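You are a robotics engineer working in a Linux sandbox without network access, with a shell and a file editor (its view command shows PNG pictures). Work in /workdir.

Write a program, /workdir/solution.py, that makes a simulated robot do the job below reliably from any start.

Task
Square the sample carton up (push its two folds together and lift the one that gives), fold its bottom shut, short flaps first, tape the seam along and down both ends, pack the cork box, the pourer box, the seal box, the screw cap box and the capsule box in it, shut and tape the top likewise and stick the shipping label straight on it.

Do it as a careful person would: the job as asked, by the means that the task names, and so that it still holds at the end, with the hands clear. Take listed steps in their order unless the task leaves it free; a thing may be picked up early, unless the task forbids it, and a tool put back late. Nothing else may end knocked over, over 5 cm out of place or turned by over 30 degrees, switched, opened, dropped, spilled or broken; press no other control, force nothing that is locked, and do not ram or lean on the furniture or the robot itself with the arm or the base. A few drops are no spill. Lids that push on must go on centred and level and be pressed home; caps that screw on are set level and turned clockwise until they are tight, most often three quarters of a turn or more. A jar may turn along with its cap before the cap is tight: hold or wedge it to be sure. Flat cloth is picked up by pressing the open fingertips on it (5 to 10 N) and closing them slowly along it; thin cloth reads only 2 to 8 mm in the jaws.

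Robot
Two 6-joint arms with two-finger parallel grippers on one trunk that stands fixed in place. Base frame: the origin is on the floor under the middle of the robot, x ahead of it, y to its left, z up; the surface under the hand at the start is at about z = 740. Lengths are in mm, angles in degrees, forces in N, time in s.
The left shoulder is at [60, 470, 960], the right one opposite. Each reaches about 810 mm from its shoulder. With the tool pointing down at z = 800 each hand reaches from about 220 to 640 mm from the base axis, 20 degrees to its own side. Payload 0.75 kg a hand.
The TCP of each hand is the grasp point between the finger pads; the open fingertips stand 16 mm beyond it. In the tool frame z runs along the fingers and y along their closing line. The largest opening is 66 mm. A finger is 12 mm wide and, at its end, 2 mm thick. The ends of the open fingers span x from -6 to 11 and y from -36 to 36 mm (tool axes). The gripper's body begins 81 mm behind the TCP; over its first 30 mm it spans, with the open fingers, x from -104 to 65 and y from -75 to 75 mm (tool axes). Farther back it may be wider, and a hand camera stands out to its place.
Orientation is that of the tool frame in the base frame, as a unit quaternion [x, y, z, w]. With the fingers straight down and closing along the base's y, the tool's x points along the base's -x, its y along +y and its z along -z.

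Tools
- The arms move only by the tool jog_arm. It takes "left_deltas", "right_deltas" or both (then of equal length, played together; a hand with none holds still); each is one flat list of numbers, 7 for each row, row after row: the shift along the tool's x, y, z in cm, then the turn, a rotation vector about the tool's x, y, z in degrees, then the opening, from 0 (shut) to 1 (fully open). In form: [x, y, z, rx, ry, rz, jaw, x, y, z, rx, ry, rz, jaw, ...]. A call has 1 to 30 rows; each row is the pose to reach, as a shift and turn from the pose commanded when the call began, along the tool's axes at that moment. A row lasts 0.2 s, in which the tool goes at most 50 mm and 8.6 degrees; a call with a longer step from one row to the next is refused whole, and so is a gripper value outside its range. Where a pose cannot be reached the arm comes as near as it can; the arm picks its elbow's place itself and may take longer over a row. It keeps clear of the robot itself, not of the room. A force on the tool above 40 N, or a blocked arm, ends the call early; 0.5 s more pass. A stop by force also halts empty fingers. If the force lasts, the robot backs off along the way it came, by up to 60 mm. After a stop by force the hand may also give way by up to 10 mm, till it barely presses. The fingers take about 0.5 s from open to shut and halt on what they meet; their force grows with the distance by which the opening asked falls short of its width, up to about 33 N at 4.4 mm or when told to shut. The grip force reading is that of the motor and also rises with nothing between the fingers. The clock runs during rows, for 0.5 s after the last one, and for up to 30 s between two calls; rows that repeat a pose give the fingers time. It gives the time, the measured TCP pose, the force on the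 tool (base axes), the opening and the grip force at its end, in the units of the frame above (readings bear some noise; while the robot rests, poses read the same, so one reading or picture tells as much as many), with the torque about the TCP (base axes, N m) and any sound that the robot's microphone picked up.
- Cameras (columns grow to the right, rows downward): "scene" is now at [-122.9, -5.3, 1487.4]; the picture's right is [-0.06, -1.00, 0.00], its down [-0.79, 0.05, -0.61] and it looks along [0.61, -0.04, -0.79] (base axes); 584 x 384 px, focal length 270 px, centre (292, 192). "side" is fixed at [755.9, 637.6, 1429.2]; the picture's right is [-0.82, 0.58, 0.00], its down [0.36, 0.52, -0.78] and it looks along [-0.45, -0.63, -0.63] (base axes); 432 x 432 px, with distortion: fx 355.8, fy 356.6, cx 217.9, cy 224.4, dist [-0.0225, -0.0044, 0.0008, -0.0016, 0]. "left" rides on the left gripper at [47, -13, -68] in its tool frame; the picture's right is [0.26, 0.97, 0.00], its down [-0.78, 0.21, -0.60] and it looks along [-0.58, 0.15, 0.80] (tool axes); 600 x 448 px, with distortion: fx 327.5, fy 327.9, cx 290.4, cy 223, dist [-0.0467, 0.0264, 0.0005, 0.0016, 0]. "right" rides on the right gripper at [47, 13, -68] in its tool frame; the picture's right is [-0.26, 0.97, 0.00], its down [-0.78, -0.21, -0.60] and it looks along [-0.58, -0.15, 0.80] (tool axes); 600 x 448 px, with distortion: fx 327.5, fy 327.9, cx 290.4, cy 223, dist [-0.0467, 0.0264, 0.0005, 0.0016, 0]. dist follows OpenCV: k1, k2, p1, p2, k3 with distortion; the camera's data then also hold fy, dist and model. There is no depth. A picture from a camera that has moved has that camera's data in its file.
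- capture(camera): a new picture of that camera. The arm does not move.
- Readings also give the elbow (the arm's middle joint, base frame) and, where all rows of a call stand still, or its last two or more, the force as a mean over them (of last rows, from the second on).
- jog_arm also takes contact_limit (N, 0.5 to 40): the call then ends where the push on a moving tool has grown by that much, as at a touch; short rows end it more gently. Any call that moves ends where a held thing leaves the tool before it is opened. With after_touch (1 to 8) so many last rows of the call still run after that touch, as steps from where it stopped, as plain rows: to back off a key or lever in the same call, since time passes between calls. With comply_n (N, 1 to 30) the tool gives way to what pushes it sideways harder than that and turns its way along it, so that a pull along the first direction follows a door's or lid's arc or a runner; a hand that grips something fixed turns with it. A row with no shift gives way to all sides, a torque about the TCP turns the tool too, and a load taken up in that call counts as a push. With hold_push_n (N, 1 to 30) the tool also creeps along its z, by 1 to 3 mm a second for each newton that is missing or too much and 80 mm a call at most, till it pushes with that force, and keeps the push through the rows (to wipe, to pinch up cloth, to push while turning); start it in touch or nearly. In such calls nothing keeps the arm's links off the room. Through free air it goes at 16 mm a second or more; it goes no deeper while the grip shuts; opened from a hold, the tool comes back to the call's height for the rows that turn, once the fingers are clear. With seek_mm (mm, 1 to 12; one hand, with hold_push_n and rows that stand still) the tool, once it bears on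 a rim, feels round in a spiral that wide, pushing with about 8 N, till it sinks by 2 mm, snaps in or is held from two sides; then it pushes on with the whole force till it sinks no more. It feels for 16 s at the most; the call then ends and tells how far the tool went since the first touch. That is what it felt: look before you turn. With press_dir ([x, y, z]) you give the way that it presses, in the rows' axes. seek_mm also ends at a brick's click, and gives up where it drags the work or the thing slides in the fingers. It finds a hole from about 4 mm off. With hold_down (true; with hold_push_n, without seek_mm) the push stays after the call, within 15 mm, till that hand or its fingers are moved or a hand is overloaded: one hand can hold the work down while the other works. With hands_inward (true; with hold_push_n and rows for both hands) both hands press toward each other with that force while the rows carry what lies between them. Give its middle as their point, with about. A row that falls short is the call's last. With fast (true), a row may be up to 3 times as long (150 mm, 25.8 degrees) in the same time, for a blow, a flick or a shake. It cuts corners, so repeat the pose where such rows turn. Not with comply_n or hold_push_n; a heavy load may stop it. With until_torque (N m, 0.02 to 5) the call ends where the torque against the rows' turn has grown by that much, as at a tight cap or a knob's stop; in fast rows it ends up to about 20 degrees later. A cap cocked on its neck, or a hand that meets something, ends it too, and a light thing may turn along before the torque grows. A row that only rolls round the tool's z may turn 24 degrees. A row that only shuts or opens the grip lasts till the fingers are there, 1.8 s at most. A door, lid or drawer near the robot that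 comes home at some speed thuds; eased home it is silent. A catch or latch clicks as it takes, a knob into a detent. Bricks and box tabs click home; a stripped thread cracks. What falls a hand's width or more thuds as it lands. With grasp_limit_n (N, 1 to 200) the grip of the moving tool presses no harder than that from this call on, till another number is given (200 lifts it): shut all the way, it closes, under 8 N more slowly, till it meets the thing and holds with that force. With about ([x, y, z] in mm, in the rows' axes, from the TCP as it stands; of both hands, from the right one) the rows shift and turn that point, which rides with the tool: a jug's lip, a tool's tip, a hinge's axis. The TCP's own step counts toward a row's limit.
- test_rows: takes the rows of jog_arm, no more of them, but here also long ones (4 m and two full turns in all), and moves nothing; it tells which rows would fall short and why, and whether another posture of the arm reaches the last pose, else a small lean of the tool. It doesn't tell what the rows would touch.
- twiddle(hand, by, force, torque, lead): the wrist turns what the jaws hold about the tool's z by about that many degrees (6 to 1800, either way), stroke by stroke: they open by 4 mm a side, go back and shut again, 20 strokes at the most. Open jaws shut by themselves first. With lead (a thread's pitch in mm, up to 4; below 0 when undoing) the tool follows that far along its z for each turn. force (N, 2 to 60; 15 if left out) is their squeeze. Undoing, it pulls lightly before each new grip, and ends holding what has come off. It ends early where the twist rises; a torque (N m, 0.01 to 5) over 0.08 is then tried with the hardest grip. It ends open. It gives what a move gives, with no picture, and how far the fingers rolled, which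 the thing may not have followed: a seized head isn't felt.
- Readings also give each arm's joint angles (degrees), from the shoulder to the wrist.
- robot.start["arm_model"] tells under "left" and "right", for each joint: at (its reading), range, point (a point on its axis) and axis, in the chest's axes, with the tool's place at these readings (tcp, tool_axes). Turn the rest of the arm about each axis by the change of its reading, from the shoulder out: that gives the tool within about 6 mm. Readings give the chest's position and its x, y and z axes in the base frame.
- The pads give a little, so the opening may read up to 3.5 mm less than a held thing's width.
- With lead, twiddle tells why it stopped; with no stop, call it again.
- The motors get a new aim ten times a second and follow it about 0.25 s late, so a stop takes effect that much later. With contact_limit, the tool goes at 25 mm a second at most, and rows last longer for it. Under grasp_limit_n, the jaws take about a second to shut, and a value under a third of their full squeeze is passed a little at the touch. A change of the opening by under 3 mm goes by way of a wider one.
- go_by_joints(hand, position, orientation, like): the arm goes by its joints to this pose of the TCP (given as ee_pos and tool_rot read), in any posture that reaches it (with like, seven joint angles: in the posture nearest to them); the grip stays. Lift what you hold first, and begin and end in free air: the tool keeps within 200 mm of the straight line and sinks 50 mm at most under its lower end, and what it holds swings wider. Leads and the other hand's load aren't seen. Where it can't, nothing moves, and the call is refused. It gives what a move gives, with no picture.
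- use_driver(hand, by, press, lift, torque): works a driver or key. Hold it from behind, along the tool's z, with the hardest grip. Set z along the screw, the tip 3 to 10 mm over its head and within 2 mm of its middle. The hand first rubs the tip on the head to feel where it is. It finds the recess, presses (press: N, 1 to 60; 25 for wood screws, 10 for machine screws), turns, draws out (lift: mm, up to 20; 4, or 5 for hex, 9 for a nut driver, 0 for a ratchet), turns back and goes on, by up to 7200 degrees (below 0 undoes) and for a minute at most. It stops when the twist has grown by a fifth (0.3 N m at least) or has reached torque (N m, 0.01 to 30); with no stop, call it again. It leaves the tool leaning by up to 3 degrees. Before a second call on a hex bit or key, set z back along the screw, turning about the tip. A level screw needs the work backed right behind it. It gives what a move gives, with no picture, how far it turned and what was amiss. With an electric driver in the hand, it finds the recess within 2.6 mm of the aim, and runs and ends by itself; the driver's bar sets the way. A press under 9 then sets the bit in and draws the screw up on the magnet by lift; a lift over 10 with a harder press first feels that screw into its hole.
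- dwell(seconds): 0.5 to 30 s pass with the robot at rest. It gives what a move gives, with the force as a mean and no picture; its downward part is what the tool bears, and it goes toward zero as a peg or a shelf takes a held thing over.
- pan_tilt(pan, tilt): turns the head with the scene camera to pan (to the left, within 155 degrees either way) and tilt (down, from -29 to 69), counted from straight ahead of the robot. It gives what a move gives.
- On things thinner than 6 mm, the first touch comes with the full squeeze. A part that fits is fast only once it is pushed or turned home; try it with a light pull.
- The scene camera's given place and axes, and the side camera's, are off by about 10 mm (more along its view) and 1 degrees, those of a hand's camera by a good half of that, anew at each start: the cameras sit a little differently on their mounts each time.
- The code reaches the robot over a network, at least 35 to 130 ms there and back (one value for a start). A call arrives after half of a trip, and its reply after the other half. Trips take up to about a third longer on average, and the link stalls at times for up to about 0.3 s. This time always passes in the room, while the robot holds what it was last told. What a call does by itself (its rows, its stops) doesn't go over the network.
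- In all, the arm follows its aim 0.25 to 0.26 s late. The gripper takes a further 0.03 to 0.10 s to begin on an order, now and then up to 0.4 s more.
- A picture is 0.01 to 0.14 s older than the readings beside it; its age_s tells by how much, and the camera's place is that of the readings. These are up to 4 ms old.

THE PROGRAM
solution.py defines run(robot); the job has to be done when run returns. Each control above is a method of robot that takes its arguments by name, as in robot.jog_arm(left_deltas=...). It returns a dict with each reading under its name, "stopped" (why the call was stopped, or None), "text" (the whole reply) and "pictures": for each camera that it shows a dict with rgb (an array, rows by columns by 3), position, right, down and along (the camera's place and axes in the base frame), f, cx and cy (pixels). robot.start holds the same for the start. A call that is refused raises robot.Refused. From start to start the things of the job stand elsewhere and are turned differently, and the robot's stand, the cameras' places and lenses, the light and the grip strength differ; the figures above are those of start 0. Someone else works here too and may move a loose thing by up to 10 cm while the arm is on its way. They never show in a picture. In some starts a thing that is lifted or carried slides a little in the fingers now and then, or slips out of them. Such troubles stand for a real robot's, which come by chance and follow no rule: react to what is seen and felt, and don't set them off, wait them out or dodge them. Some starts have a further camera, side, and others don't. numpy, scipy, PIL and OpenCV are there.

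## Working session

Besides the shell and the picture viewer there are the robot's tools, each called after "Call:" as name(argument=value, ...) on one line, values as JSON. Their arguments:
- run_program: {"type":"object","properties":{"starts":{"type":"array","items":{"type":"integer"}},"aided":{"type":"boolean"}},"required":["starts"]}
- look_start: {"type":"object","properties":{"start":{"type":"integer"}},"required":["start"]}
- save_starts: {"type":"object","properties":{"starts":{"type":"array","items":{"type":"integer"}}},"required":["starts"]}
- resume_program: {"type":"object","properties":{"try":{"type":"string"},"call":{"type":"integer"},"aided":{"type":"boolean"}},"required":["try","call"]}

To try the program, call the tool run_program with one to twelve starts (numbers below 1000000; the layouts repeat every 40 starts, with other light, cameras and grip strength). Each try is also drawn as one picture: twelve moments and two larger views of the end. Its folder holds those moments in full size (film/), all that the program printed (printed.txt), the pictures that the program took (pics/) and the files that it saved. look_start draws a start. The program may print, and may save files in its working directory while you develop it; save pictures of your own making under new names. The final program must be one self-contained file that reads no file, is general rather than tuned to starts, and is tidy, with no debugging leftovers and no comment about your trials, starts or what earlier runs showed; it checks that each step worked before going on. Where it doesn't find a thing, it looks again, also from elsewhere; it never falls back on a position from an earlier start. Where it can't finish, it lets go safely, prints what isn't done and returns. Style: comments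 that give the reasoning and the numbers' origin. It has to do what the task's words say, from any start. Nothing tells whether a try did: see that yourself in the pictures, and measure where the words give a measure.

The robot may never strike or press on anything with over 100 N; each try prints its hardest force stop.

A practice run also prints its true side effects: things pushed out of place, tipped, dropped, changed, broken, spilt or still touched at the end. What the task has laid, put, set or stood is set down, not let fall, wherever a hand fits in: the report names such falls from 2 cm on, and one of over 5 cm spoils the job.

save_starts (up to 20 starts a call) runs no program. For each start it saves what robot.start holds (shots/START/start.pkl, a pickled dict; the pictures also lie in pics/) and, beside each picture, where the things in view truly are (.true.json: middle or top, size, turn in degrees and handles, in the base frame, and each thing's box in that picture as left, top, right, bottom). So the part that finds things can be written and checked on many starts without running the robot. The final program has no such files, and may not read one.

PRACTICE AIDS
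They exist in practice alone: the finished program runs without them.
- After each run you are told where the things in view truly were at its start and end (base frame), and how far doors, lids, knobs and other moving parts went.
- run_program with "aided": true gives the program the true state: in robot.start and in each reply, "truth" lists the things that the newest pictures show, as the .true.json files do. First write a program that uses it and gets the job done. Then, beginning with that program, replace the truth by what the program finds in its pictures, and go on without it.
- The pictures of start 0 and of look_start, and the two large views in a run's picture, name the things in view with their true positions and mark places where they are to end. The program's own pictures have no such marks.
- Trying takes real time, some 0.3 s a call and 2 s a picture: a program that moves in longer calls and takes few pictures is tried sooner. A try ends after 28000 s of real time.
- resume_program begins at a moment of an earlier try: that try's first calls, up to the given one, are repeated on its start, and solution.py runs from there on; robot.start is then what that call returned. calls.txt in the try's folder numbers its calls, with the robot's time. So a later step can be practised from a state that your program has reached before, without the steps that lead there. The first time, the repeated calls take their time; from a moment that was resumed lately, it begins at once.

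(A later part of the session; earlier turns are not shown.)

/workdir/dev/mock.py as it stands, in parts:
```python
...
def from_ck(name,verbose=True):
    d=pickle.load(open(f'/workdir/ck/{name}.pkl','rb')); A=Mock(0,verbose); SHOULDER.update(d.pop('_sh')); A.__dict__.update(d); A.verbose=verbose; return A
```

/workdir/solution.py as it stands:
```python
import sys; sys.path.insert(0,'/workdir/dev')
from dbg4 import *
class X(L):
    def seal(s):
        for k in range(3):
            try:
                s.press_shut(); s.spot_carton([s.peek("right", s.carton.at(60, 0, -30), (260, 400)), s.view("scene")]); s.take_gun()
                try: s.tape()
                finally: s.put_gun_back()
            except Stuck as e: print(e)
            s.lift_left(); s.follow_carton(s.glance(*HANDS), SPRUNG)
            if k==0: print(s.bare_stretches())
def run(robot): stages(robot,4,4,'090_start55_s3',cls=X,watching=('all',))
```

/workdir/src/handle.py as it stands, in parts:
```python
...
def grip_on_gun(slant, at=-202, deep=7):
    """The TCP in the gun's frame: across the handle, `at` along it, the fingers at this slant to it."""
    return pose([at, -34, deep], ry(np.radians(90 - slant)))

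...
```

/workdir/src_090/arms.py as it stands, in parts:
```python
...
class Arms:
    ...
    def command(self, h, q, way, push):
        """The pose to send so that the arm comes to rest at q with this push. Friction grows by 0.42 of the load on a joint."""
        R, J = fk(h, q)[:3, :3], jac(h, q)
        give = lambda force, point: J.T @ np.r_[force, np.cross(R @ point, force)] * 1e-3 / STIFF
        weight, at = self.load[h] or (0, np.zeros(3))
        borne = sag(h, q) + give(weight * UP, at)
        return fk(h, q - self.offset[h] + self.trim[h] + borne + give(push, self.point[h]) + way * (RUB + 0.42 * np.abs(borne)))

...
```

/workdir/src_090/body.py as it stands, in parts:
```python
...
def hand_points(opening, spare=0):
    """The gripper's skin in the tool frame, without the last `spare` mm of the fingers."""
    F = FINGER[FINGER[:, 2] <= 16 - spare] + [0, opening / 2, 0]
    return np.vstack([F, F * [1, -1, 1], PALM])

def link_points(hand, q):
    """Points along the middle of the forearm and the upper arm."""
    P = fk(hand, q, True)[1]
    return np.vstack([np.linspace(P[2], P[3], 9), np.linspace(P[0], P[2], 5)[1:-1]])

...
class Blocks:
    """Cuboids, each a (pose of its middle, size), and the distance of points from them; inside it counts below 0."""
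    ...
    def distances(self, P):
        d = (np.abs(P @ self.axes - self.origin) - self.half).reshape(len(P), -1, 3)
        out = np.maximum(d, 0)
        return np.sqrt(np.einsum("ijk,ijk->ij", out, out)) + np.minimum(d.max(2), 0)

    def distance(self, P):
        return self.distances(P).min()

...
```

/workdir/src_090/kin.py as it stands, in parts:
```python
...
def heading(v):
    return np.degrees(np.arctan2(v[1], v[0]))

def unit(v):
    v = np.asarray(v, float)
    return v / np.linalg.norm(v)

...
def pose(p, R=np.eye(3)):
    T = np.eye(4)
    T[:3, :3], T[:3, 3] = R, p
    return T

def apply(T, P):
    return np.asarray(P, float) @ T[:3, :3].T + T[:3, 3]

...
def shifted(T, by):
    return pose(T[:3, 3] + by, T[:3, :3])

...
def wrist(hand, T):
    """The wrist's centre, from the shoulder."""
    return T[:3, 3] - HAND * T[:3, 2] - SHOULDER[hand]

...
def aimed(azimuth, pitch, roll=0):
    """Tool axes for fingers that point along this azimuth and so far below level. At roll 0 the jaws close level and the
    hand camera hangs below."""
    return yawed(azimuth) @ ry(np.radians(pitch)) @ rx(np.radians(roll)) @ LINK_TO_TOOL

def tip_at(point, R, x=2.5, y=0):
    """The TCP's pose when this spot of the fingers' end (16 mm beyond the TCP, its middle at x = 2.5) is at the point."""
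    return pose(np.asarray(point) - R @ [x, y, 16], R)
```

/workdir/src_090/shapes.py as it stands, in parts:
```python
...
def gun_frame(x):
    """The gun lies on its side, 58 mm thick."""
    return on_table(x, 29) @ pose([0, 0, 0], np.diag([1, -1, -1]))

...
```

```bash
cd /workdir && grep -l test_rows runs/*/solution.py dev/*.py 2>/dev/null | head; grep -h "meet the robot" runs/09*/printed.txt runs/08*/printed.txt | cut -c1-330 | sort | uniq -c | sort -rn | head -30; cat dev/mock.py; cat tmp/d1.py
```

```text
runs/003_start0/solution.py
runs/088_start0/solution.py
"""dry run of the planning over the layouts: no physics, no pictures"""
import sys; sys.path[:0]=['/workdir/src','/workdir/dev']
from job import *
import pickle, time, traceback
np.set_printoptions(precision=1,suppress=True,linewidth=220,legacy='1.25')
LAY=pickle.load(open('/workdir/dev/layouts.pkl','rb'))
class Failed(Exception): pass
class Mock(Job):
    def __init__(s,n,verbose=False):
        class R: start={f'{h}_{k}':v for h in HANDS for k,v in (('joint angles',angles_of(h,PARKED[h])),('ee_pos',fk(h,PARKED[h])[:3,3]),('opening',66))}
        Mover.__init__(s,R()); s.where,s.carton,s.notes,s.verbose={},None,[],verbose
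        s.mount={h:pose([47,13*SIDE[h],-68],Rot.from_matrix(np.array([[-.26*SIDE[h],.97,0],[-.78,-.21*SIDE[h],-.6],[-.58,-.15*SIDE[h],.8]]).T).as_matrix()) for h in HANDS}
        for k,x in LAY[n].items():
            if k=='rims': s.rims=x
            else: s.put('flat carton' if k=='flat' else k,x)
        s.gun_home=s.where['gun']; s.holding={}; s.shear=0; s.flaps_seen=np.full(4,90.)
    def read_joints(s,h): return s.goal[h] if hasattr(s,'goal') else PARKED[h]
    def call(s,name,**k): s.calls+=1; return dict(stopped=None,text='')
    def report(s,r): pass
    def view(s,c): s.calls+=1
    def note(s,what,best=None,top=None):
        s.notes.append((what,best,top))
        if s.verbose: print('  ',what,best,top and round(top,1))
    def spot(s,name,views,sure=0): return 0
    def spot_carton(s,views,*a): return 0
    def check_hold(s,h,n): pass
    def check_gun(s): pass
    def in_carton(s,n,v): return True
    def sight_gun(s,x): return True
    def bare_stretches(s): return []
    def label_turn(s): return 0
    def let_go(s,*h): raise Failed(s.notes[-1][1])
    def fit_carton(s,views,blocks,x,leeway): return Fit(np.array(x[0],float),1)
    def holds(s,h,name): return True
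    def tips(s,style):
        t=Job.tips(s,style)
        return {'left':np.array([0,0,743.8]),'right':np.array([0,0,742])} if t['right'][2]<745 else t
def dry(n,steps,verbose=False):
    t0=time.time(); A=Mock(n,verbose); err=''
    try: steps(A)
    except (Stuck,Failed) as e: err='STUCK '+str(e)
    return A,err,time.time()-t0
def from_ck(name,verbose=True):
    d=pickle.load(open(f'/workdir/ck/{name}.pkl','rb')); A=Mock(0,verbose); SHOULDER.update(d.pop('_sh')); A.__dict__.update(d); A.verbose=verbose; return A
import sys; sys.path[:0]=['/workdir/dev']
from mock import *
from multiprocessing import Pool
def steps(A): A.lay_out(); A.square(); A.close_bottom(); A.seal(); A.turn_over(); A.fill(); A.close_top(); A.seal(); A.label()
def one(n):
    A,err,t=dry(n,steps,len(sys.argv)==2)
    g=lambda w:[f'{np.round(b if np.ndim(b[0])==0 else b[0]).astype(int).tolist()}:{t:.0f}'.replace(' ','') for a,b,t in A.notes if a.startswith(w) and b is not None]
    return ' '.join(map(str,[n,f'{t:.0f}s',round(A.inside_table(np.array([400,-100]))),'T',*g('tape the'),'B',*g('fold the'),'P',*g('pack the'),'F',*g('square the'),'S',*g('set the'),'D',len([1 for a,b,t in A.notes if a.startswith('draw')]),err]))
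if __name__=='__main__':
    for r in Pool(2).imap(one,list(map(int,sys.argv[1:])) or range(40)): print(r,flush=True)
```

```bash
cd /workdir && cat src/look.py && cat dev/dbg4.py
```

```text
from plan import *
from shapes import *
from scipy.spatial import ConvexHull

# ---- Looking round ----

# Swung outward, the arms leave the scene camera a free view of the table.
PARKED = {"left": np.radians([35, -25, 100, 0, 75, 0]), "right": np.radians([-35, -25, 100, 0, 75, 0])}
PLATFORM = lattice((0, 158), (-700, 700), (833, 836), step=25)

def stated(picture):
    """The camera's pose as the robot gives it."""
    return pose(picture["position"], np.column_stack([picture[key] for key in ("right", "down", "along")]))

def nudge(x):
    return pose(x[:3], Rot.from_rotvec(x[3:], degrees=True).as_matrix())

def ball(P, radius):
    """The points, each grown to a ball."""
    return (np.asarray(P)[:, None] + radius * np.vstack([np.eye(3), -np.eye(3), 0.58 * cuboid((2, 2, 2))])).reshape(-1, 3)

def travel(a, b):
    """How far apart two places (x, y, yaw) are, in mm at about 60 mm from their middle."""
    return np.hypot(a[0] - b[0], a[1] - b[1]) + abs(wrap(a[2] - b[2], 180))

class Looker(Mover):
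    """Keeps the things' places (`where`, and `carton` once it stands) up to date from pictures."""
    def __init__(self, robot):
        super().__init__(robot)
        self.casts, self.where, self.carton = {}, {}, None
        self.askew = np.eye(4)  # the scene camera's true pose in its stated one
        self.mount = {h: inv(self.tcp(h)) @ stated(self.call("capture", camera=h)["pictures"][h]) for h in HANDS}

    def put(self, name, x):
        self.where[name], self.things[name] = np.array(x, float), bulk(name, x)

    def place(self, C):
        self.carton, self.things["carton"] = C, C.blocks()

    def blockers(self, camera):
        """The robot's parts, generously grown, that may stand in this camera's view."""
        clusters = [PLATFORM]
        for h in HANDS:
            T, joints, _ = fk(h, self.joints(h), True)
            finger = ball(FINGER + [0, self.opening(h) / 2, 0], 4 if h == camera else 9)
            clusters += [apply(T, finger), apply(T, finger * [1, -1, 1])]
            if h != camera:
                clusters += [apply(T, ball(PALM, 12)), ball(joints[2:4], 62), ball(joints[1:3], 62), ball([joints[0] - 110 * UP], 110)]
        return clusters

    def view(self, camera):
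        picture = self.call("capture", camera=camera)["pictures"][camera]
        T = self.tcp(camera) @ self.mount[camera] if camera in HANDS else stated(picture) @ self.askew
        view = View(picture, T, self.blockers(camera), self.casts, camera)
        view.joints = self.joints(camera) if camera in HANDS else None
        self.keep(view, picture)
        return view

    def keep(self, view, picture):
        pass

    def eyeing(self, h, target, azimuth, pitch, distance, roll):
        """The posture in which this hand's camera looks at the target, if the arm can take it with room to spare."""
        R = aimed(heading(target - SHOULDER[h]) + azimuth, pitch, roll - 90)
        T = pose(target - distance * R[:, 2], R) @ inv(self.mount[h])
        return ik(h, T) if self.ease(h, [T]) > 12 else None

    def outlooks(self, h, target, distances, gap_, count, faces=()):
        """Postures, drawn at random, from which the hand's camera sees the target while the arm stays `gap_` from all things."""
        rng, room, shape, pool = np.random.default_rng(self.calls), self.room(), self.shape(h), []
        for azimuth, pitch, distance, roll in rng.uniform([-75, 28, distances[0], -180], [75, 88, distances[1], 180], (4000, 4)):
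            if any(aimed(heading(target - SHOULDER[h]) + azimuth, pitch)[:, 2] @ normal > -0.5 for normal in faces):
                continue
            q = self.eyeing(h, np.asarray(target, float), azimuth, pitch, distance, roll)
            if q is not None and self.clearance(h, q, shape, room) > gap_ and self.apart(h, q, shape) > gap_ + 20:
                pool.append(q)
            if len(pool) == count:
                break
        if not pool:
            raise Stuck(f"the {h} hand's camera cannot get a view of {np.round(target)}")
        return pool

    def peek(self, h, target, distances=(230, 380), faces=()):
        """A view of the target from a posture near the present one; faces with these normals are to show."""
        self.go(h, min(self.outlooks(h, target, distances, 45, 40, faces), key=lambda q: np.abs(q - self.goal[h]).max()))
        return self.view(h)

    def tour(self, h, target, count):
        """Views of the target from postures as unlike each other as may be, taken in an order that keeps the ways short."""
        pool = self.outlooks(h, target, (240, 480), 65, 120)
        unlike = cdist(*[np.multiply(pool, [2, 2, 2, 1, 1.5, 0.7])] * 2)
        chosen, views = [unlike.sum(0).argmax()], []
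        while len(chosen) < count:
            chosen.append(unlike[chosen].min(0).argmax())
        while chosen:
            chosen.sort(key=lambda k: -np.abs(pool[k] - self.goal[h]).max())
            self.go(h, pool[chosen.pop()])
            views.append(self.view(h))
        return views

    def park(self, *hands):
        for h in hands or HANDS:
            if np.abs(self.goal[h] - PARKED[h]).max() > 0.2:
                self.go(h, PARKED[h], jaw=1.0)

    def aim_head(self, target):
        eye = np.subtract(target, self.robot.start["pictures"]["scene"]["position"])
        self.call("pan_tilt", pan=float(heading(eye)), tilt=float(min(68, np.degrees(np.arctan2(-eye[2], np.hypot(*eye[:2]))))))

    def calibrate(self, views):
        """Fit the arms' and cameras' errors so that all views agree on the flat carton's outline; returns whether they do."""
        # The unknowns and their likely sizes, from the robot's description: the carton's place, the scene camera's shift and
        # turn, and for each arm its six joints' offsets, its base's shift, and its camera's shift and turn.
        arm = [2, 0.5, 0.5, 4, 1.5, 1, 4, 4, 4, 4, 6, 0.5, 0.5, 0.5]
        part = {"left": slice(9, 23), "right": slice(23, 37)}
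        given, rough = [view.T for view in views], self.where["flat carton"]

        def camera(view, T, x):
            if view.camera not in HANDS:
                return T @ nudge(x[3:9])
            e = x[part[view.camera]]
            return shifted(fk(view.camera, view.joints + np.radians(e[:6])), [*e[6:8], 0]) @ self.mount[view.camera] @ nudge(e[8:])

        fit = refine(views, lambda x: moved(on_table(rough + x[:3]), THINGS["flat carton"].parts), np.zeros(37),
                     np.array([60, 60, 10, 10, 10, 20, 1, 1, 1] + 2 * arm), (70, 35, 14, 5, 2.5), lambda x: [camera(*pair, x) for pair in zip(views, given)])
        self.note("calibration", np.round(fit.x[[9, 12, 13, 19, 23, 26, 27, 33]], 1), fit.support * 100)
        if fit.support < 0.8:
            return False
        self.askew = self.askew @ nudge(fit.x[3:9])
        for h in HANDS:
            e = fit.x[part[h]]
            self.recalibrate(h, self.offset[h] + np.radians(e[:6]), SHOULDER[h] - RATED_SHOULDER[h] + [*e[6:8], 0])
            self.mount[h] = self.mount[h] @ nudge(e[8:])
        self.put("flat carton", rough + fit.x[:3])
        return True

    def uncluttered(self, view, name):
        """The view without what may be taken for this thing, or stands in front of it."""
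        P = np.r_[self.where[name][:2], TABLE + 20] if name in self.where else None
        nearer = lambda blocks: P is None or Blocks(blocks).distance(np.linspace(view.T[:3, 3], P, 40)) < 50
        alike = {"capsule": ("label", "leaflet"), "label": ("leaflet", "capsule"), "gun": ("leaflet",)}.get(name, ())
        return view.behind([apply(T, cuboid(np.add(size, 6))) for other, blocks in self.things.items() for T, size in blocks
                            if other in alike or other == "carton" and nearer(blocks)])

    def spot(self, name, views, sure=0.5):
        """Bring the thing's place up to date from these views; returns how far off it was, or None if they don't show it.
        If its place is in sight and it isn't there, it is looked for within 140 mm: things get moved by up to 100."""
        thing, old = THINGS[name], self.where.get(name)
        views = [self.uncluttered(view, name) for view in views]
        fit = old is not None and refine(views, lambda x: moved(on_table(x), thing.parts), old, np.array([15, 15, 15.0]))
        in_sight = lambda view: np.mean(view.kinds_at(apply(on_table(old), np.vstack([part.corners for part in thing.parts]))) > 0) > 0.4
        if not fit or fit.support < 0.7 and any(map(in_sight, views)):
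            area = thing.area if old is None else old[:2, None] + [-140, 140]
            fit = max([f for f in (fit, find(views, thing.parts, area, thing.yaws, around=thing.around)) if f], key=lambda f: f.support, default=None)
        self.note("spot " + name, fit and np.round(fit.x), fit and fit.support * 100)
        # Less of the outline will do where it only confirms the place.
        if not fit or fit.support < (0.6 * sure if old is not None and travel(old, fit.x) < 6 else sure):
            return None
        if old is None:
            self.put(name, fit.x)
            return np.inf
        self.put(name, [*fit.x[:2], old[2] + wrap(fit.x[2] - old[2], 360 if name == "gun" else 180)])
        return travel(old, fit.x)

    def fit_carton(self, views, blocks, guesses, leeway):
        """Fit a carton made of blocks(x[3:]) at the place x[:3], from each guess in turn; failing these, up to 140 mm around."""
        shape, first, best = lambda x: moved(on_table(x), cardboard(blocks(x[3:]))), np.array(guesses[0], float), Fit(None, -1)

        def starts():
            yield from guesses
            for place in candidates(views, cardboard(blocks(first[3:])), first[:2, None] + [-140, 140], first[2] + np.arange(-45, 46, 5), 2):
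                yield np.r_[place, first[3:]]

        for x in starts():
            best = max(best, refine(views, shape, x, np.array([15, 15, 10, *leeway]), (25, 10, 5, 2.5)), key=lambda fit: fit.support)
            if best.support > 0.72:
                break
        self.note("carton", np.round(best.x, 1), best.support * 100)
        return best

    def standing_fit(self, views, flaps):
        """With no flap folded the tube is limp and may have sheared back by some 20 degrees."""
        C = self.carton
        limp = C.rim == BOTTOM_UP and not any(flaps)
        guesses = [[C.x, C.y, C.yaw + more, C.skew + more, *flaps] for more in (0, 10, 20)[:1 + 2 * limp]]
        return self.fit_carton(views, lambda x: [(shifted(T, -TABLE * UP), size) for T, size in Carton(0, 0, 0, C.rim, x[1:], x[0]).blocks()],
                               guesses, [8 if limp else 1, 5, 5, 5, 5])

    def spot_carton(self, views, *other_flaps):
        """Bring the standing carton's place up to date; its flaps may also stand in one of these other ways, which the long
        ones tell best. Returns how far off it was, or None."""
        C = self.carton
        fit = max((self.standing_fit(views, flaps) for flaps in (C.flaps, *other_flaps)), key=lambda fit: fit.support)
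        flaps = min((C.flaps, *other_flaps), key=lambda flaps: np.abs(fit.x[4:] - flaps) @ [0.3, 0.3, 1, 1])
        off = travel([C.x, C.y, C.yaw], fit.x) + abs(C.yaw - fit.x[2])
        if fit.support < (0.4 if off < 12 else 0.5):
            return None
        self.place(C.folded(*flaps).placed(*fit.x[:4]))
        return off

    def glance(self, *hands):
        return [self.view(camera) for camera in ("scene", *hands)]

    def seek(self, name, h):
        """Find a thing with the scene camera and this hand's, from other places if need be."""
        (x0, x1), (y0, y1) = THINGS[name].area
        rng, known = np.random.default_rng(0), self.where.pop(name, None)
        for k in range(6):
            target = known[:2] if k < 2 and known is not None else rng.uniform([max(x0, 280), max(y0, -100 if h == "left" else -700)], [min(x1, 560), min(y1, 380)])
            if self.spot(name, [self.peek(h, [*target, TABLE + 20], (280, 460)), self.view("scene")]) is not None:
                return
        if known is not None:
            self.where[name] = known
        raise Stuck(f"the {name} is nowhere to be seen")

    def map_table(self, views):
        """The table's outline: the hull of the largest patch that shows its colour."""
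        cell, low = 8.0, np.array([120.0, -900.0])
        grid = low + cell * np.moveaxis(np.indices((100, 185)), 0, -1)
        kinds = np.array([view.kinds_at(np.dstack([grid, np.full(grid.shape[:2], TABLE)])) for view in views])
        blue = (kinds == KINDS.index("table")).sum(0) > np.isin(kinds, [KINDS.index(kind) for kind in ("dark", "grey")]).sum(0)
        _, patches, stats, _ = cv2.connectedComponentsWithStats(cv2.morphologyEx(blue.astype(np.uint8), cv2.MORPH_OPEN, np.ones((3, 3))))
        areas = stats[:, cv2.CC_STAT_AREA]
        self.rims = ConvexHull(grid[(patches > 0) & (areas[patches] > 0.1 * areas[1:].max())]).equations

    def inside_table(self, P):
        """How far the outermost of these points is from the table's edge."""
        return -(np.atleast_2d(P)[:, :2] @ self.rims[:, :2].T + self.rims[:, 2]).max()

    def survey(self):
        """Calibrate on ten views from each hand, then find all things. Until then the arms keep above a layer 80 mm thick on
        the table, and at first also out of the far corner, where the tall leaflet stands."""
        self.things = {"unseen": [(pose([820, -290, 870]), [500, 700, 280]), (pose([500, -100, 770]), [700, 1400, 100])]}
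        self.aim_head([440, -130, TABLE])
        self.park()
        for attempt in range(3):
            views = [self.view("scene")]
            if None in [self.spot(name, views, 0.2) for name in ("flat carton", "leaflet")]:
                self.aim_head([440, (-330, 70, -130)[attempt], TABLE])
                continue
            self.things["unseen"] = self.things["unseen"][-1:]
            for h in HANDS:
                views += self.tour(h, apply(on_table(self.where["flat carton"]), [85 - 70 * (h == "left"), 0, 0]), 10)
                self.park(h)
            if self.calibrate(views):
                break
        else:
            raise Stuck("the cameras do not agree on the carton")
        views = [self.peek("left", [x, 220, TABLE], (330, 460)) for x in (300, 480)]
        self.park("left")
        views.append(self.view("scene"))
        self.map_table(views)
        for name in THINGS:
            if self.spot(name, views[-1:] if name in ("gun", "leaflet") else views) is None:
                self.seek(name, "right" if name in ("gun", "leaflet", "flat carton") else "left")
        del self.things["unseen"]
"""stage runner with checkpoints and truth logging"""
import sys; sys.path[:0]=['/workdir/src','/workdir/dev']
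import os; os.environ['OMP_NUM_THREADS']=os.environ['OPENBLAS_NUM_THREADS']='1'
from dbg3 import *
from job import *
import traceback
cv2.setNumThreads(1)
STAGES=['survey','lay_out','square','close_bottom','seal','turn_over','fill','close_top','seal','label']
def truth_line(truth):
    try:
        C,F,th=true_carton(truth)
        return f"c{F[:3,3].round().astype(int).tolist()} yaw {C.yaw:.1f} tilt {np.degrees(np.arccos(min(1,abs(F[2,1])))):.1f} th {th:.1f} {np.round(C.flaps).astype(int).tolist()}"
    except Exception as e: return 'no truth'
class L(Logged,Job):
    watching=()
    def watch(s,tag):
        line=' '.join(f"{h[0]}F{force_at(s,h).round(1).tolist()}{(apply(s.tcp(h),s.point[h])-apply(s.want(h),s.point[h])).round().astype(int).tolist()}".replace(' ','') for h in HANDS)
        if s.stage_name in s.watching or 'all' in s.watching:
            s.view('scene'); line+=' '+truth_line(s.truth)+s.true_roller()
        log(s.calls,'  watch',tag,line)
    def nothing(s): pass
    def true_roller(s):
        g=[t for t in s.truth or [] if 'gun' in t['name']]
        if not g or not len(s.held['right']): return ''
        c,hd=np.array(g[0]['centre']),np.array(g[0]['handles'][0]); G=s.tcp('right')@inv(s.gun)
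        R=Rot.align_vectors([unit(c-hd),G[:3,1]],[unit([92.,-18,0]),[0,1,0]],weights=[100,1])[0].as_matrix()
        return f" roller {apply(inv(s.carton.T),c-R@[-141.5,-52,0]).round().astype(int).tolist()} op {s.opening('right')}"
    def fit_carton(s,views,*a):
        f=Job.fit_carton(s,views,*a)
        if s.truth: log(s.calls,'   true',truth_line(s.truth))
        return f
def stages(robot,first=0,last=99,ck=None,cls=L,watching=(),todo=None):
    A=load(cls,robot,ck) if ck else cls(robot)
    A.watching=watching
    for i,name in enumerate(STAGES):
        if not first<=i<=last: continue
        A.stage_name=name; log(A.calls,'=====',i,name,'t',A.last['t'],'cpu',round(time.process_time()))
        try: getattr(A,name)()
        except Exception as e:
            log(traceback.format_exc()); print('FAILED',name,repr(e)); break
        save(A,f's{i}')
    return A
```

```bash
cd /workdir && cat runs/088_start0/solution.py | head -50; cat runs/088_start0/printed.txt | head -40 | cut -c1-400; grep -h "short" runs/090*/log*.txt 2>/dev/null | grep -i "call" | cut -c1-300 | head -20; ls runs/090_start106 | head -20
```

```text
import sys; sys.path.insert(0,'/workdir/dev')
from dbg4 import *
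import re
def run(robot):
    A=L(robot); h='left'; T0=A.sent[h]
    for az,pitch,roll in [(0,90,0),(90,90,0),(-90,90,0),(-90,90,180),(-120,68,0),(-120,68,180),(-55,58,0),(-55,58,180),(-55,35,0),(-55,35,180),(-80,45,0),(-80,45,180),(-80,60,90),(-80,60,-90)]:
        for y,z in ((100,775),(-40,800),(100,850)):
            Ts=[pose([x,y,z],aimed(az,pitch,roll)) for x in np.arange(330,130,-7.)]
            rows=[float(x) for T in Ts for D in [inv(T0)@T] for x in (*D[:3,3]/10,*Rot.from_matrix(D[:3,:3]).as_rotvec(degrees=True),1.0)]
            try: r=robot.test_rows(left_deltas=rows)
            except robot.Refused as e: log('refused',e); continue
            log(az,pitch,roll,y,z,r['text'][:600].replace('\n',' | '))
            log('   ',[round(Blocks(FIXED[1:]).distance(apply(T,hand_points(66)))) for T in Ts])
calls.txt
ck.txt
film
film.png
log.txt
pics
printed.txt
solution.py
view_000.pkl
view_001.pkl
view_002.pkl
view_003.pkl
view_004.pkl
view_005.pkl
view_006.pkl
view_007.pkl
view_008.pkl
view_009.pkl
view_010.pkl
view_011.pkl
```

```bash
cd /workdir && head -12 runs/088_start0/log.txt | cut -c1-900; echo; grep -n "short" runs/090_start106/log.txt runs/090_start110/log.txt runs/090_start106/printed.txt runs/090_start110/printed.txt| cut -c1-420 | head -12
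```

```text
0 90 0 100 775 left hand would fall short: row 20, 21, 22, 23, 24, 25, 26, 27, 28, 29 (row 20: the arm would meet the robot's body; short by 6.0 mm and 0.0 degrees; no clear posture reaches the last pose from here)
    [115, 108, 101, 94, 87, 80, 73, 66, 59, 52, 45, 38, 32, 25, 18, 12, 7, 6, 6, 6, 6, 6, 1, -6, -13, -17, -24, -28, -35]
0 90 0 -40 800 left hand would fall short: row 22, 23, 24, 25, 26, 27, 28, 29 (row 22: the arm would meet the robot's body; short by 9.0 mm and 0.0 degrees; no clear posture reaches the last pose from here)
    [119, 112, 106, 99, 92, 86, 79, 73, 67, 61, 55, 49, 44, 39, 35, 33, 31, 31, 31, 25, 18, 11, 4, 0, -7, -11, -18, -23, -30]
0 90 0 100 850 every row is in reach
    [141, 135, 129, 124, 119, 114, 109, 104, 100, 96, 93, 89, 84, 78, 71, 64, 58, 51, 44, 37, 30, 24, 17, 10, 3, 1, 1, 1, 1]
90 90 0 100 775 left hand would fall short: row 16, 17, 18, 19, 20, 21, 22, 23, 24, 25, 26, 27, 28, 29 (row 16: the arm would meet the robot's body; short by 8.0 mm and 0.0 degrees; no clear posture reaches the last pose from here)
    [104, 98, 91, 84, 77, 70, 63, 56, 49, 42, 35, 29, 22, 16, 12, 10, 8, 1, -6, -13, -15, -22, -25, -32, -35, -41, -46, -46, -46]
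90 90 0 -40 800 left hand would fall short: row 17, 18, 19, 20, 21, 22, 23, 24, 25, 26, 27, 28, 29 (row 17: the arm would meet the robot's body; short by 11.0 mm and 0.0 degrees; no clear posture reaches the last pose from here)
    [110, 103, 97, 90, 84, 77, 71, 65, 59, 54, 49, 44, 38, 31, 25, 19, 13, 6, 1, -4, -10, -13, -20, -23, -30, -33, -40, -44, -49]
90 90 0 100 850 every row is in reach
    [134, 128, 122, 115, 109, 102, 96, 89, 83, 76, 70, 64, 57, 50, 44, 38, 31, 24, 18, 12, 5, 1, 1, 1, 1, 1, 1, 1, 1]

runs/090_start106/log.txt:136:287 REPLY None ["right hand out of reach, approached as far as the arm can: row 2 (row 2: the arm would meet the robot's body; short by 14.0 mm and 1.0 degrees)"]
runs/090_start106/log.txt:167:335 REPLY None ["right hand out of reach, approached as far as the arm can: row 2 (row 2: the arm would meet the robot's body; short by 10.0 mm and 0.0 degrees)"]
runs/090_start106/log.txt:200:376 REPLY None ["right hand out of reach, approached as far as the arm can: row 12 (row 12: the arm would meet the robot's body; short by 3.0 mm and 1.0 degrees)"]
runs/090_start106/log.txt:206:381 REPLY None ["right hand out of reach, approached as far as the arm can: row 2 (row 2: the arm would meet the robot's body; short by 11.0 mm and 0.0 degrees)"]
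runs/090_start106/log.txt:237:424 REPLY None ["right hand out of reach, approached as far as the arm can: row 2 (row 2: the arm would meet the robot's body; short by 11.0 mm and 1.0 degrees)"]
runs/090_start110/log.txt:46:129 REPLY None ["right hand out of reach, approached as far as the arm can: row 7 (row 7: the arm would meet the robot's body; short by 12.0 mm and 1.0 degrees)"]
runs/090_start110/log.txt:50:138 REPLY None ["right hand out of reach, approached as far as the arm can: row 5 (row 5: the arm would meet the robot's body; short by 7.0 mm and 0.0 degrees)"]
runs/090_start110/log.txt:54:146 REPLY None ["right hand out of reach, approached as far as the arm can: row 5 (row 5: the arm would meet the robot's body; short by 11.0 mm and 0.0 degrees)"]
runs/090_start110/log.txt:58:155 REPLY None ["right hand out of reach, approached as far as the arm can: row 4 (row 4: the arm would meet the robot's body; short by 9.0 mm and 0.0 degrees)"]
runs/090_start110/log.txt:64:170 REPLY None ["right hand out of reach, approached as far as the arm can: row 5 (row 5: the arm would meet the robot's body; short by 5.0 mm and 0.0 degrees)"]
runs/090_start110/log.txt:78:184 REPLY None ["right hand out of reach, approached as far as the arm can: row 6 (row 6: the arm would meet the robot's body; short by 9.0 mm and 1.0 degrees)"]
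runs/090_start110/log.txt:82:193 REPLY None ["right hand out of reach, approached as far as the arm can: row 5 (row 5: the arm would meet the robot's body; short by 8.0 mm and 0.0 degrees)"]
```

```bash
cd /workdir && ls ck | grep -E "090_start(106|110|98)"; sed -n 36,60p runs/090_start110/log.txt | cut -c1-220; cat > tmp/k3.py <<'E'
import sys; sys.path[:0]=['/workdir/dev']
from mock import *
plat=Blocks(FIXED[1:2])
def both(A,h,T,op):
    q=ik(h,T); Tr=shifted(fk(h,q-A.offset[h]),RATED_SHOULDER[h]-SHOULDER[h])
    return round(plat.distance(apply(T,hand_points(op)))),round(plat.distance(apply(Tr,hand_points(op)))),(Tr[:3,3]-T[:3,3]).round(),round(np.linalg.norm(wrist(h,T)))
A=from_ck('090_start106_s3'); print(np.degrees(A.offset['right']),A.where['gun'])
for s in (50,54,58,62,66): print(s,both(A,'right',gun_frame(A.where['gun'])@grip_on_gun(s),53))
A=from_ck('090_start110_s1'); print(np.degrees(A.offset['right']),A.where['cork'])
x=A.where['cork']; h='right'
R=aimed(heading(np.r_[x[:2],0]-SHOULDER[h])+25,55,0)
for by in ([50,0],[43,25],[25,43]):
    print(both(A,h,tip_at(np.r_[x[:2]-8*unit(by),TABLE+41],R),0))
E
python tmp/k3.py
```

```text
090_start106_s0.pkl
090_start106_s1.pkl
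090_start106_s2.pkl
090_start106_s3.pkl
090_start110_s0.pkl
090_start110_s1.pkl
090_start110_s2.pkl
090_start110_s3.pkl
090_start110_s4.pkl
090_start110_s5.pkl
090_start110_s6.pkl
090_start110_s7.pkl
090_start110_s8.pkl
090_start110_s9.pkl
090_start98_s0.pkl
99   watch down lF[1,0,-1][-1,1,1] rF[2,0,-3][-2,-1,5] no truth
103 v41 spot pourer [519. 340.  90.] 95.4
103 v41 pick seal Grip(end=0, tilt=-15, lean=0, slack=17) 2.4
107 v43 spot seal [396.   2.  68.] 98.7
110 v43 set the seal box aside ((400, 280, 0), Grip(end=0, tilt=-15, lean=0, slack=8)) 9.1
115   watch over lF[0,0,1][-1,-1,-1] rF[2,0,-3][-2,-1,5] c[345, -251, 735] yaw -90.0 tilt 90.0 th 2.0 [0, 0, 0, 0]
117   watch down lF[-1,0,-3][4,-2,5] rF[2,0,-3][-2,-1,5] c[345, -251, 735] yaw -90.0 tilt 90.0 th 2.0 [0, 0, 0, 0]
121 v47 spot seal [405. 278.   0.] 96.3
121 v47 draw the cork box nearer ('right', array([90.,  0.]), 25, 55, 0) 0.6
128 v49 spot cork [205. 140.  91.] 98.4
129 REPLY None ["right hand out of reach, approached as far as the arm can: row 7 (row 7: the arm would meet the robot's body; short by 12.0 mm and 1.0 degrees)"]
131 v51 spot cork [205. 114.  91.] 59.6
131 v51 draw the cork box nearer ('right', array([43.3, 25. ]), 25, 55, 0) 0.6
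137 v53 spot cork [202. 112.  90.] 98.3
138 REPLY None ["right hand out of reach, approached as far as the arm can: row 5 (row 5: the arm would meet the robot's body; short by 7.0 mm and 0.0 degrees)"]
140 v55 spot cork [202. 114.  91.] 98.1
140 v55 draw the cork box nearer ('right', array([77.94, 45.  ]), 25, 55, 0) 0.6
145 v57 spot cork [202. 113.  90.] 98.4
146 REPLY None ["right hand out of reach, approached as far as the arm can: row 5 (row 5: the arm would meet the robot's body; short by 11.0 mm and 0.0 degrees)"]
148 v59 spot cork [202. 114.  91.] 98.2
148 v59 draw the cork box nearer ('right', array([ 77.94, -45.  ]), 25, 55, 0) 0.6
154 v61 spot cork [202. 113.  90.] 96.6
155 REPLY None ["right hand out of reach, approached as far as the arm can: row 4 (row 4: the arm would meet the robot's body; short by 9.0 mm and 0.0 degrees)"]
157 v63 spot cork [280.  68.  90.] None
160 v65 spot cork [179. 100.  -1.] 40.0
[-1.2  0.3 -0.3  1.7  3.9  0.1] [ 534.1 -649.4  350.1]
50 (-3, -12, array([-11.,  12.,  -8.]), 182)
54 (-1, -10, array([-12.,  11.,  -7.]), 190)
58 (3, -6, array([-13.,  10.,  -6.]), 199)
62 (7, 0, array([-14.,   7.,  -5.]), 210)
66 (13, 11, array([-14.,   4.,  -4.]), 221)
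[-0.2  0.1 -0.1  1.1 -0.1  0.7] [203.7 142.   90.7]
(4, 2, array([-2., -0., -0.]), 519)
(4, 2, array([-2., -0., -0.]), 515)
(4, 2, array([-2., -0., -0.]), 514)
```

```bash
cd /workdir && cat >> tmp/k3.py <<'E'
x=np.array([202,113,90.])
R=aimed(heading(np.r_[x[:2],0]-SHOULDER[h])+25,55,0)
for by in ([43,25],[78,45],[78,-45]):
    T=tip_at(np.r_[x[:2]-8*unit(by),TABLE+41],R); q=ik(h,T)
    for push in (FREE,-4*UP,np.r_[2*unit(by),-4]):
        S=shifted(A.command(h,q,np.zeros(6),push),RATED_SHOULDER[h]-SHOULDER[h]); qs=ik(h,A.command(h,q,np.zeros(6),push))
        print(by,push,round(plat.distance(apply(S,hand_points(0)))),round(plat.distance(link_points(h,qs))-32),(S-T)[:3,3].round())
E
python tmp/k3.py | tail -9; grep -n "FIXED" src/*.py | cut -c1-170
```

```text
[43, 25] [0. 0. 0.] 8 113 [-1.  5. 15.]
[43, 25] [-0. -0. -4.] 1 102 [-3. -2.  1.]
[43, 25] [ 1.7  1.  -4. ] 5 106 [ 4. -1.  4.]
[78, 45] [0. 0. 0.] 8 113 [-1.  5. 15.]
[78, 45] [-0. -0. -4.] 1 102 [-3. -2.  1.]
[78, 45] [ 1.7  1.  -4. ] 5 106 [ 4. -1.  4.]
[78, -45] [0. 0. 0.] 8 114 [-0.  5. 16.]
[78, -45] [-0. -0. -4.] 1 103 [-3. -2.  1.]
[78, -45] [ 1.7 -1.  -4. ] 2 104 [ 5. -4. -0.]
src/body.py:59:FIXED = [(pose([600, 0, TABLE - 50]), [1000, 2400, 100]), (pose([-80, 0, 785]), [500, 1300, 100]),
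src/pack.py:58:        room = Blocks(FIXED + walls + [(in_slot(C, n, 0, 0), BOXES[n]) for n in list(BOXES)[:list(BOXES).index(name)]])
src/plan.py:40:        return Blocks(FIXED + [b for name, blocks in things.items() if name not in skip for b in blocks])
```

```bash
cd /workdir && cat > tmp/k4.py <<'E'
import sys,re; sys.path[:0]=['/workdir/dev']
from mock import *
plat=Blocks(FIXED[1:2])
D=[]
for l in open('runs/088_start0/log.txt'):
    m=re.match(r'(-?\d+) (\d+) (-?\d+) (-?\d+) (\d+) (.*)',l)
    if not m: continue
    az,p,r,y,z=map(int,m.groups()[:5]); t=m.group(6)
    k=re.search(r"row (\d+): the arm would meet the robot's body; short by ([\d.]+) mm",t)
    xs=np.arange(330,130,-7.)
    if k:
        i=int(k.group(1))-1; x=xs[i]+float(k.group(2))
        P=apply(pose([x,y,z],aimed(az,p,r)),hand_points(66)); d=plat.distances(P).min(1); j=d.argmin()
        print(az,p,r,y,z,'row x',xs[i],'short',k.group(2),'gap',round(d[j]),'pt',hand_points(66)[j].round(),P[j].round())
    else: print(az,p,r,y,z,t[:70])
E
python tmp/k4.py
```

```text
0 90 0 100 775 row x 197.0 short 6.0 gap 4 pt [ 45. -22. -64.] [158.  78. 839.]
0 90 0 -40 800 row x 183.0 short 9.0 gap 0 pt [ 22.  33. -34.] [170.  -7. 834.]
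0 90 0 100 850 every row is in reach
90 90 0 100 775 row x 225.0 short 8.0 gap 3 pt [-25.  60. -45.] [173. 125. 820.]
90 90 0 -40 800 row x 218.0 short 11.0 gap 4 pt [-21.  55. -34.] [174. -19. 834.]
90 90 0 100 850 every row is in reach
-90 90 0 100 775 row x 225.0 short 9.0 gap 4 pt [-25. -60. -45.] [174.  75. 820.]
-90 90 0 -40 800 row x 218.0 short 11.0 gap 4 pt [-21. -55. -34.] [174. -61. 834.]
-90 90 0 100 850 every row is in reach
-90 90 180 100 775 row x 225.0 short 8.0 gap 3 pt [-25.  60. -45.] [173. 125. 820.]
-90 90 180 -40 800 row x 218.0 short 11.0 gap 4 pt [-21.  55. -34.] [174. -19. 834.]
-90 90 180 100 850 every row is in reach
-120 68 0 100 775 row x 225.0 short 3.0 gap 3 pt [-25. -60. -45.] [173. 125. 826.]
-120 68 0 -40 800 row x 218.0 short 5.0 gap 5 pt [-21. -55. -34.] [171. -18. 839.]
-120 68 0 100 850 row x 176.0 short 4.0 gap -3 pt [  9. -33.  16.] [153. 119. 832.]
-120 68 180 100 775 row x 225.0 short 5.0 gap 5 pt [ 25.  60. -45.] [175. 125. 826.]
-120 68 180 -40 800 row x 218.0 short 4.0 gap 3 pt [ 19.  51. -23.] [173. -22. 829.]
-120 68 180 100 850 every row is in reach
-55 58 0 100 775 row x 260.0 short 5.0 gap 1 pt [ 22. -76. -68.] [171. 101. 821.]
-55 58 0 -40 800 row x 246.0 short 5.0 gap 2 pt [ 25. -60. -57.] [172. -32. 835.]
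-55 58 0 100 850 row x 155.0 short 5.0 gap -3 pt [  9. -33.  16.] [133.  80. 832.]
-55 58 180 100 775 row x 274.0 short 9.0 gap -3 pt [-112.   25. -135.] [167. 222. 830.]
-55 58 180 -40 800 left hand would fall short: row 1, 2, 3, 4, 5, 6, 7, 8, 9, 10, 11, 12,
-55 58 180 100 850 left hand would fall short: row 4, 5, 6, 7, 8, 9, 10, 11, 12, 13, 14, 
-55 35 0 100 775 left hand would fall short: row 1, 2, 3, 4, 5, 6, 8, 9, 10, 11, 12, 13
-55 35 0 -40 800 row x 267.0 short 4.0 gap 0 pt [ 22. -76. -68.] [170. -28. 821.]
-55 35 0 100 850 left hand would fall short: row 1, 2, 3, 4, 5, 6 (row 1: the arm can't
-55 35 180 100 775 left hand would fall short: row 2, 3, 4, 5, 6, 7, 8, 9, 10, 11, 12, 13
-55 35 180 -40 800 left hand would fall short: row 1, 2, 3, 4, 5, 6, 7, 8, 9, 10, 11, 12,
-55 35 180 100 850 left hand would fall short: row 3, 4, 5, 6, 7, 8, 9, 10, 11, 12, 13, 1
-80 45 0 100 775 row x 253.0 short 8.0 gap 2 pt [ 22. -76. -92.] [172. 166. 824.]
-80 45 0 -40 800 row x 239.0 short 5.0 gap -2 pt [ 22. -76. -68.] [158.   9. 833.]
-80 45 0 100 850 row x 141.0 short 7.0 gap -3 pt [  9. -33.  16.] [116.  89. 832.]
-80 45 180 100 775 row x 253.0 short 10.0 gap 4 pt [-22.  76. -92.] [174. 166. 824.]
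-80 45 180 -40 800 row x 239.0 short 4.0 gap -2 pt [-22.  76. -68.] [157.   9. 833.]
-80 45 180 100 850 every row is in reach
-80 60 90 100 775 left hand would fall short: row 6, 7, 8, 9, 10, 11, 12, 13, 14, 15, 16
-80 60 90 -40 800 row x 204.0 short 10.0 gap 5 pt [-22. -76. -68.] [175.  54. 821.]
-80 60 90 100 850 row x 183.0 short 6.0 gap 2 pt [-14. -46. -12.] [168. 143. 837.]
-80 60 -90 100 775 row x 204.0 short 11.0 gap -16 pt [ 65.  22. -64.] [142. 139. 819.]
-80 60 -90 -40 800 row x 211.0 short 4.0 gap 6 pt [ 22.  76. -68.] [176.  54. 821.]
-80 60 -90 100 850 row x 183.0 short 9.0 gap 2 pt [14. 42. -2.] [172. 135. 831.]
```

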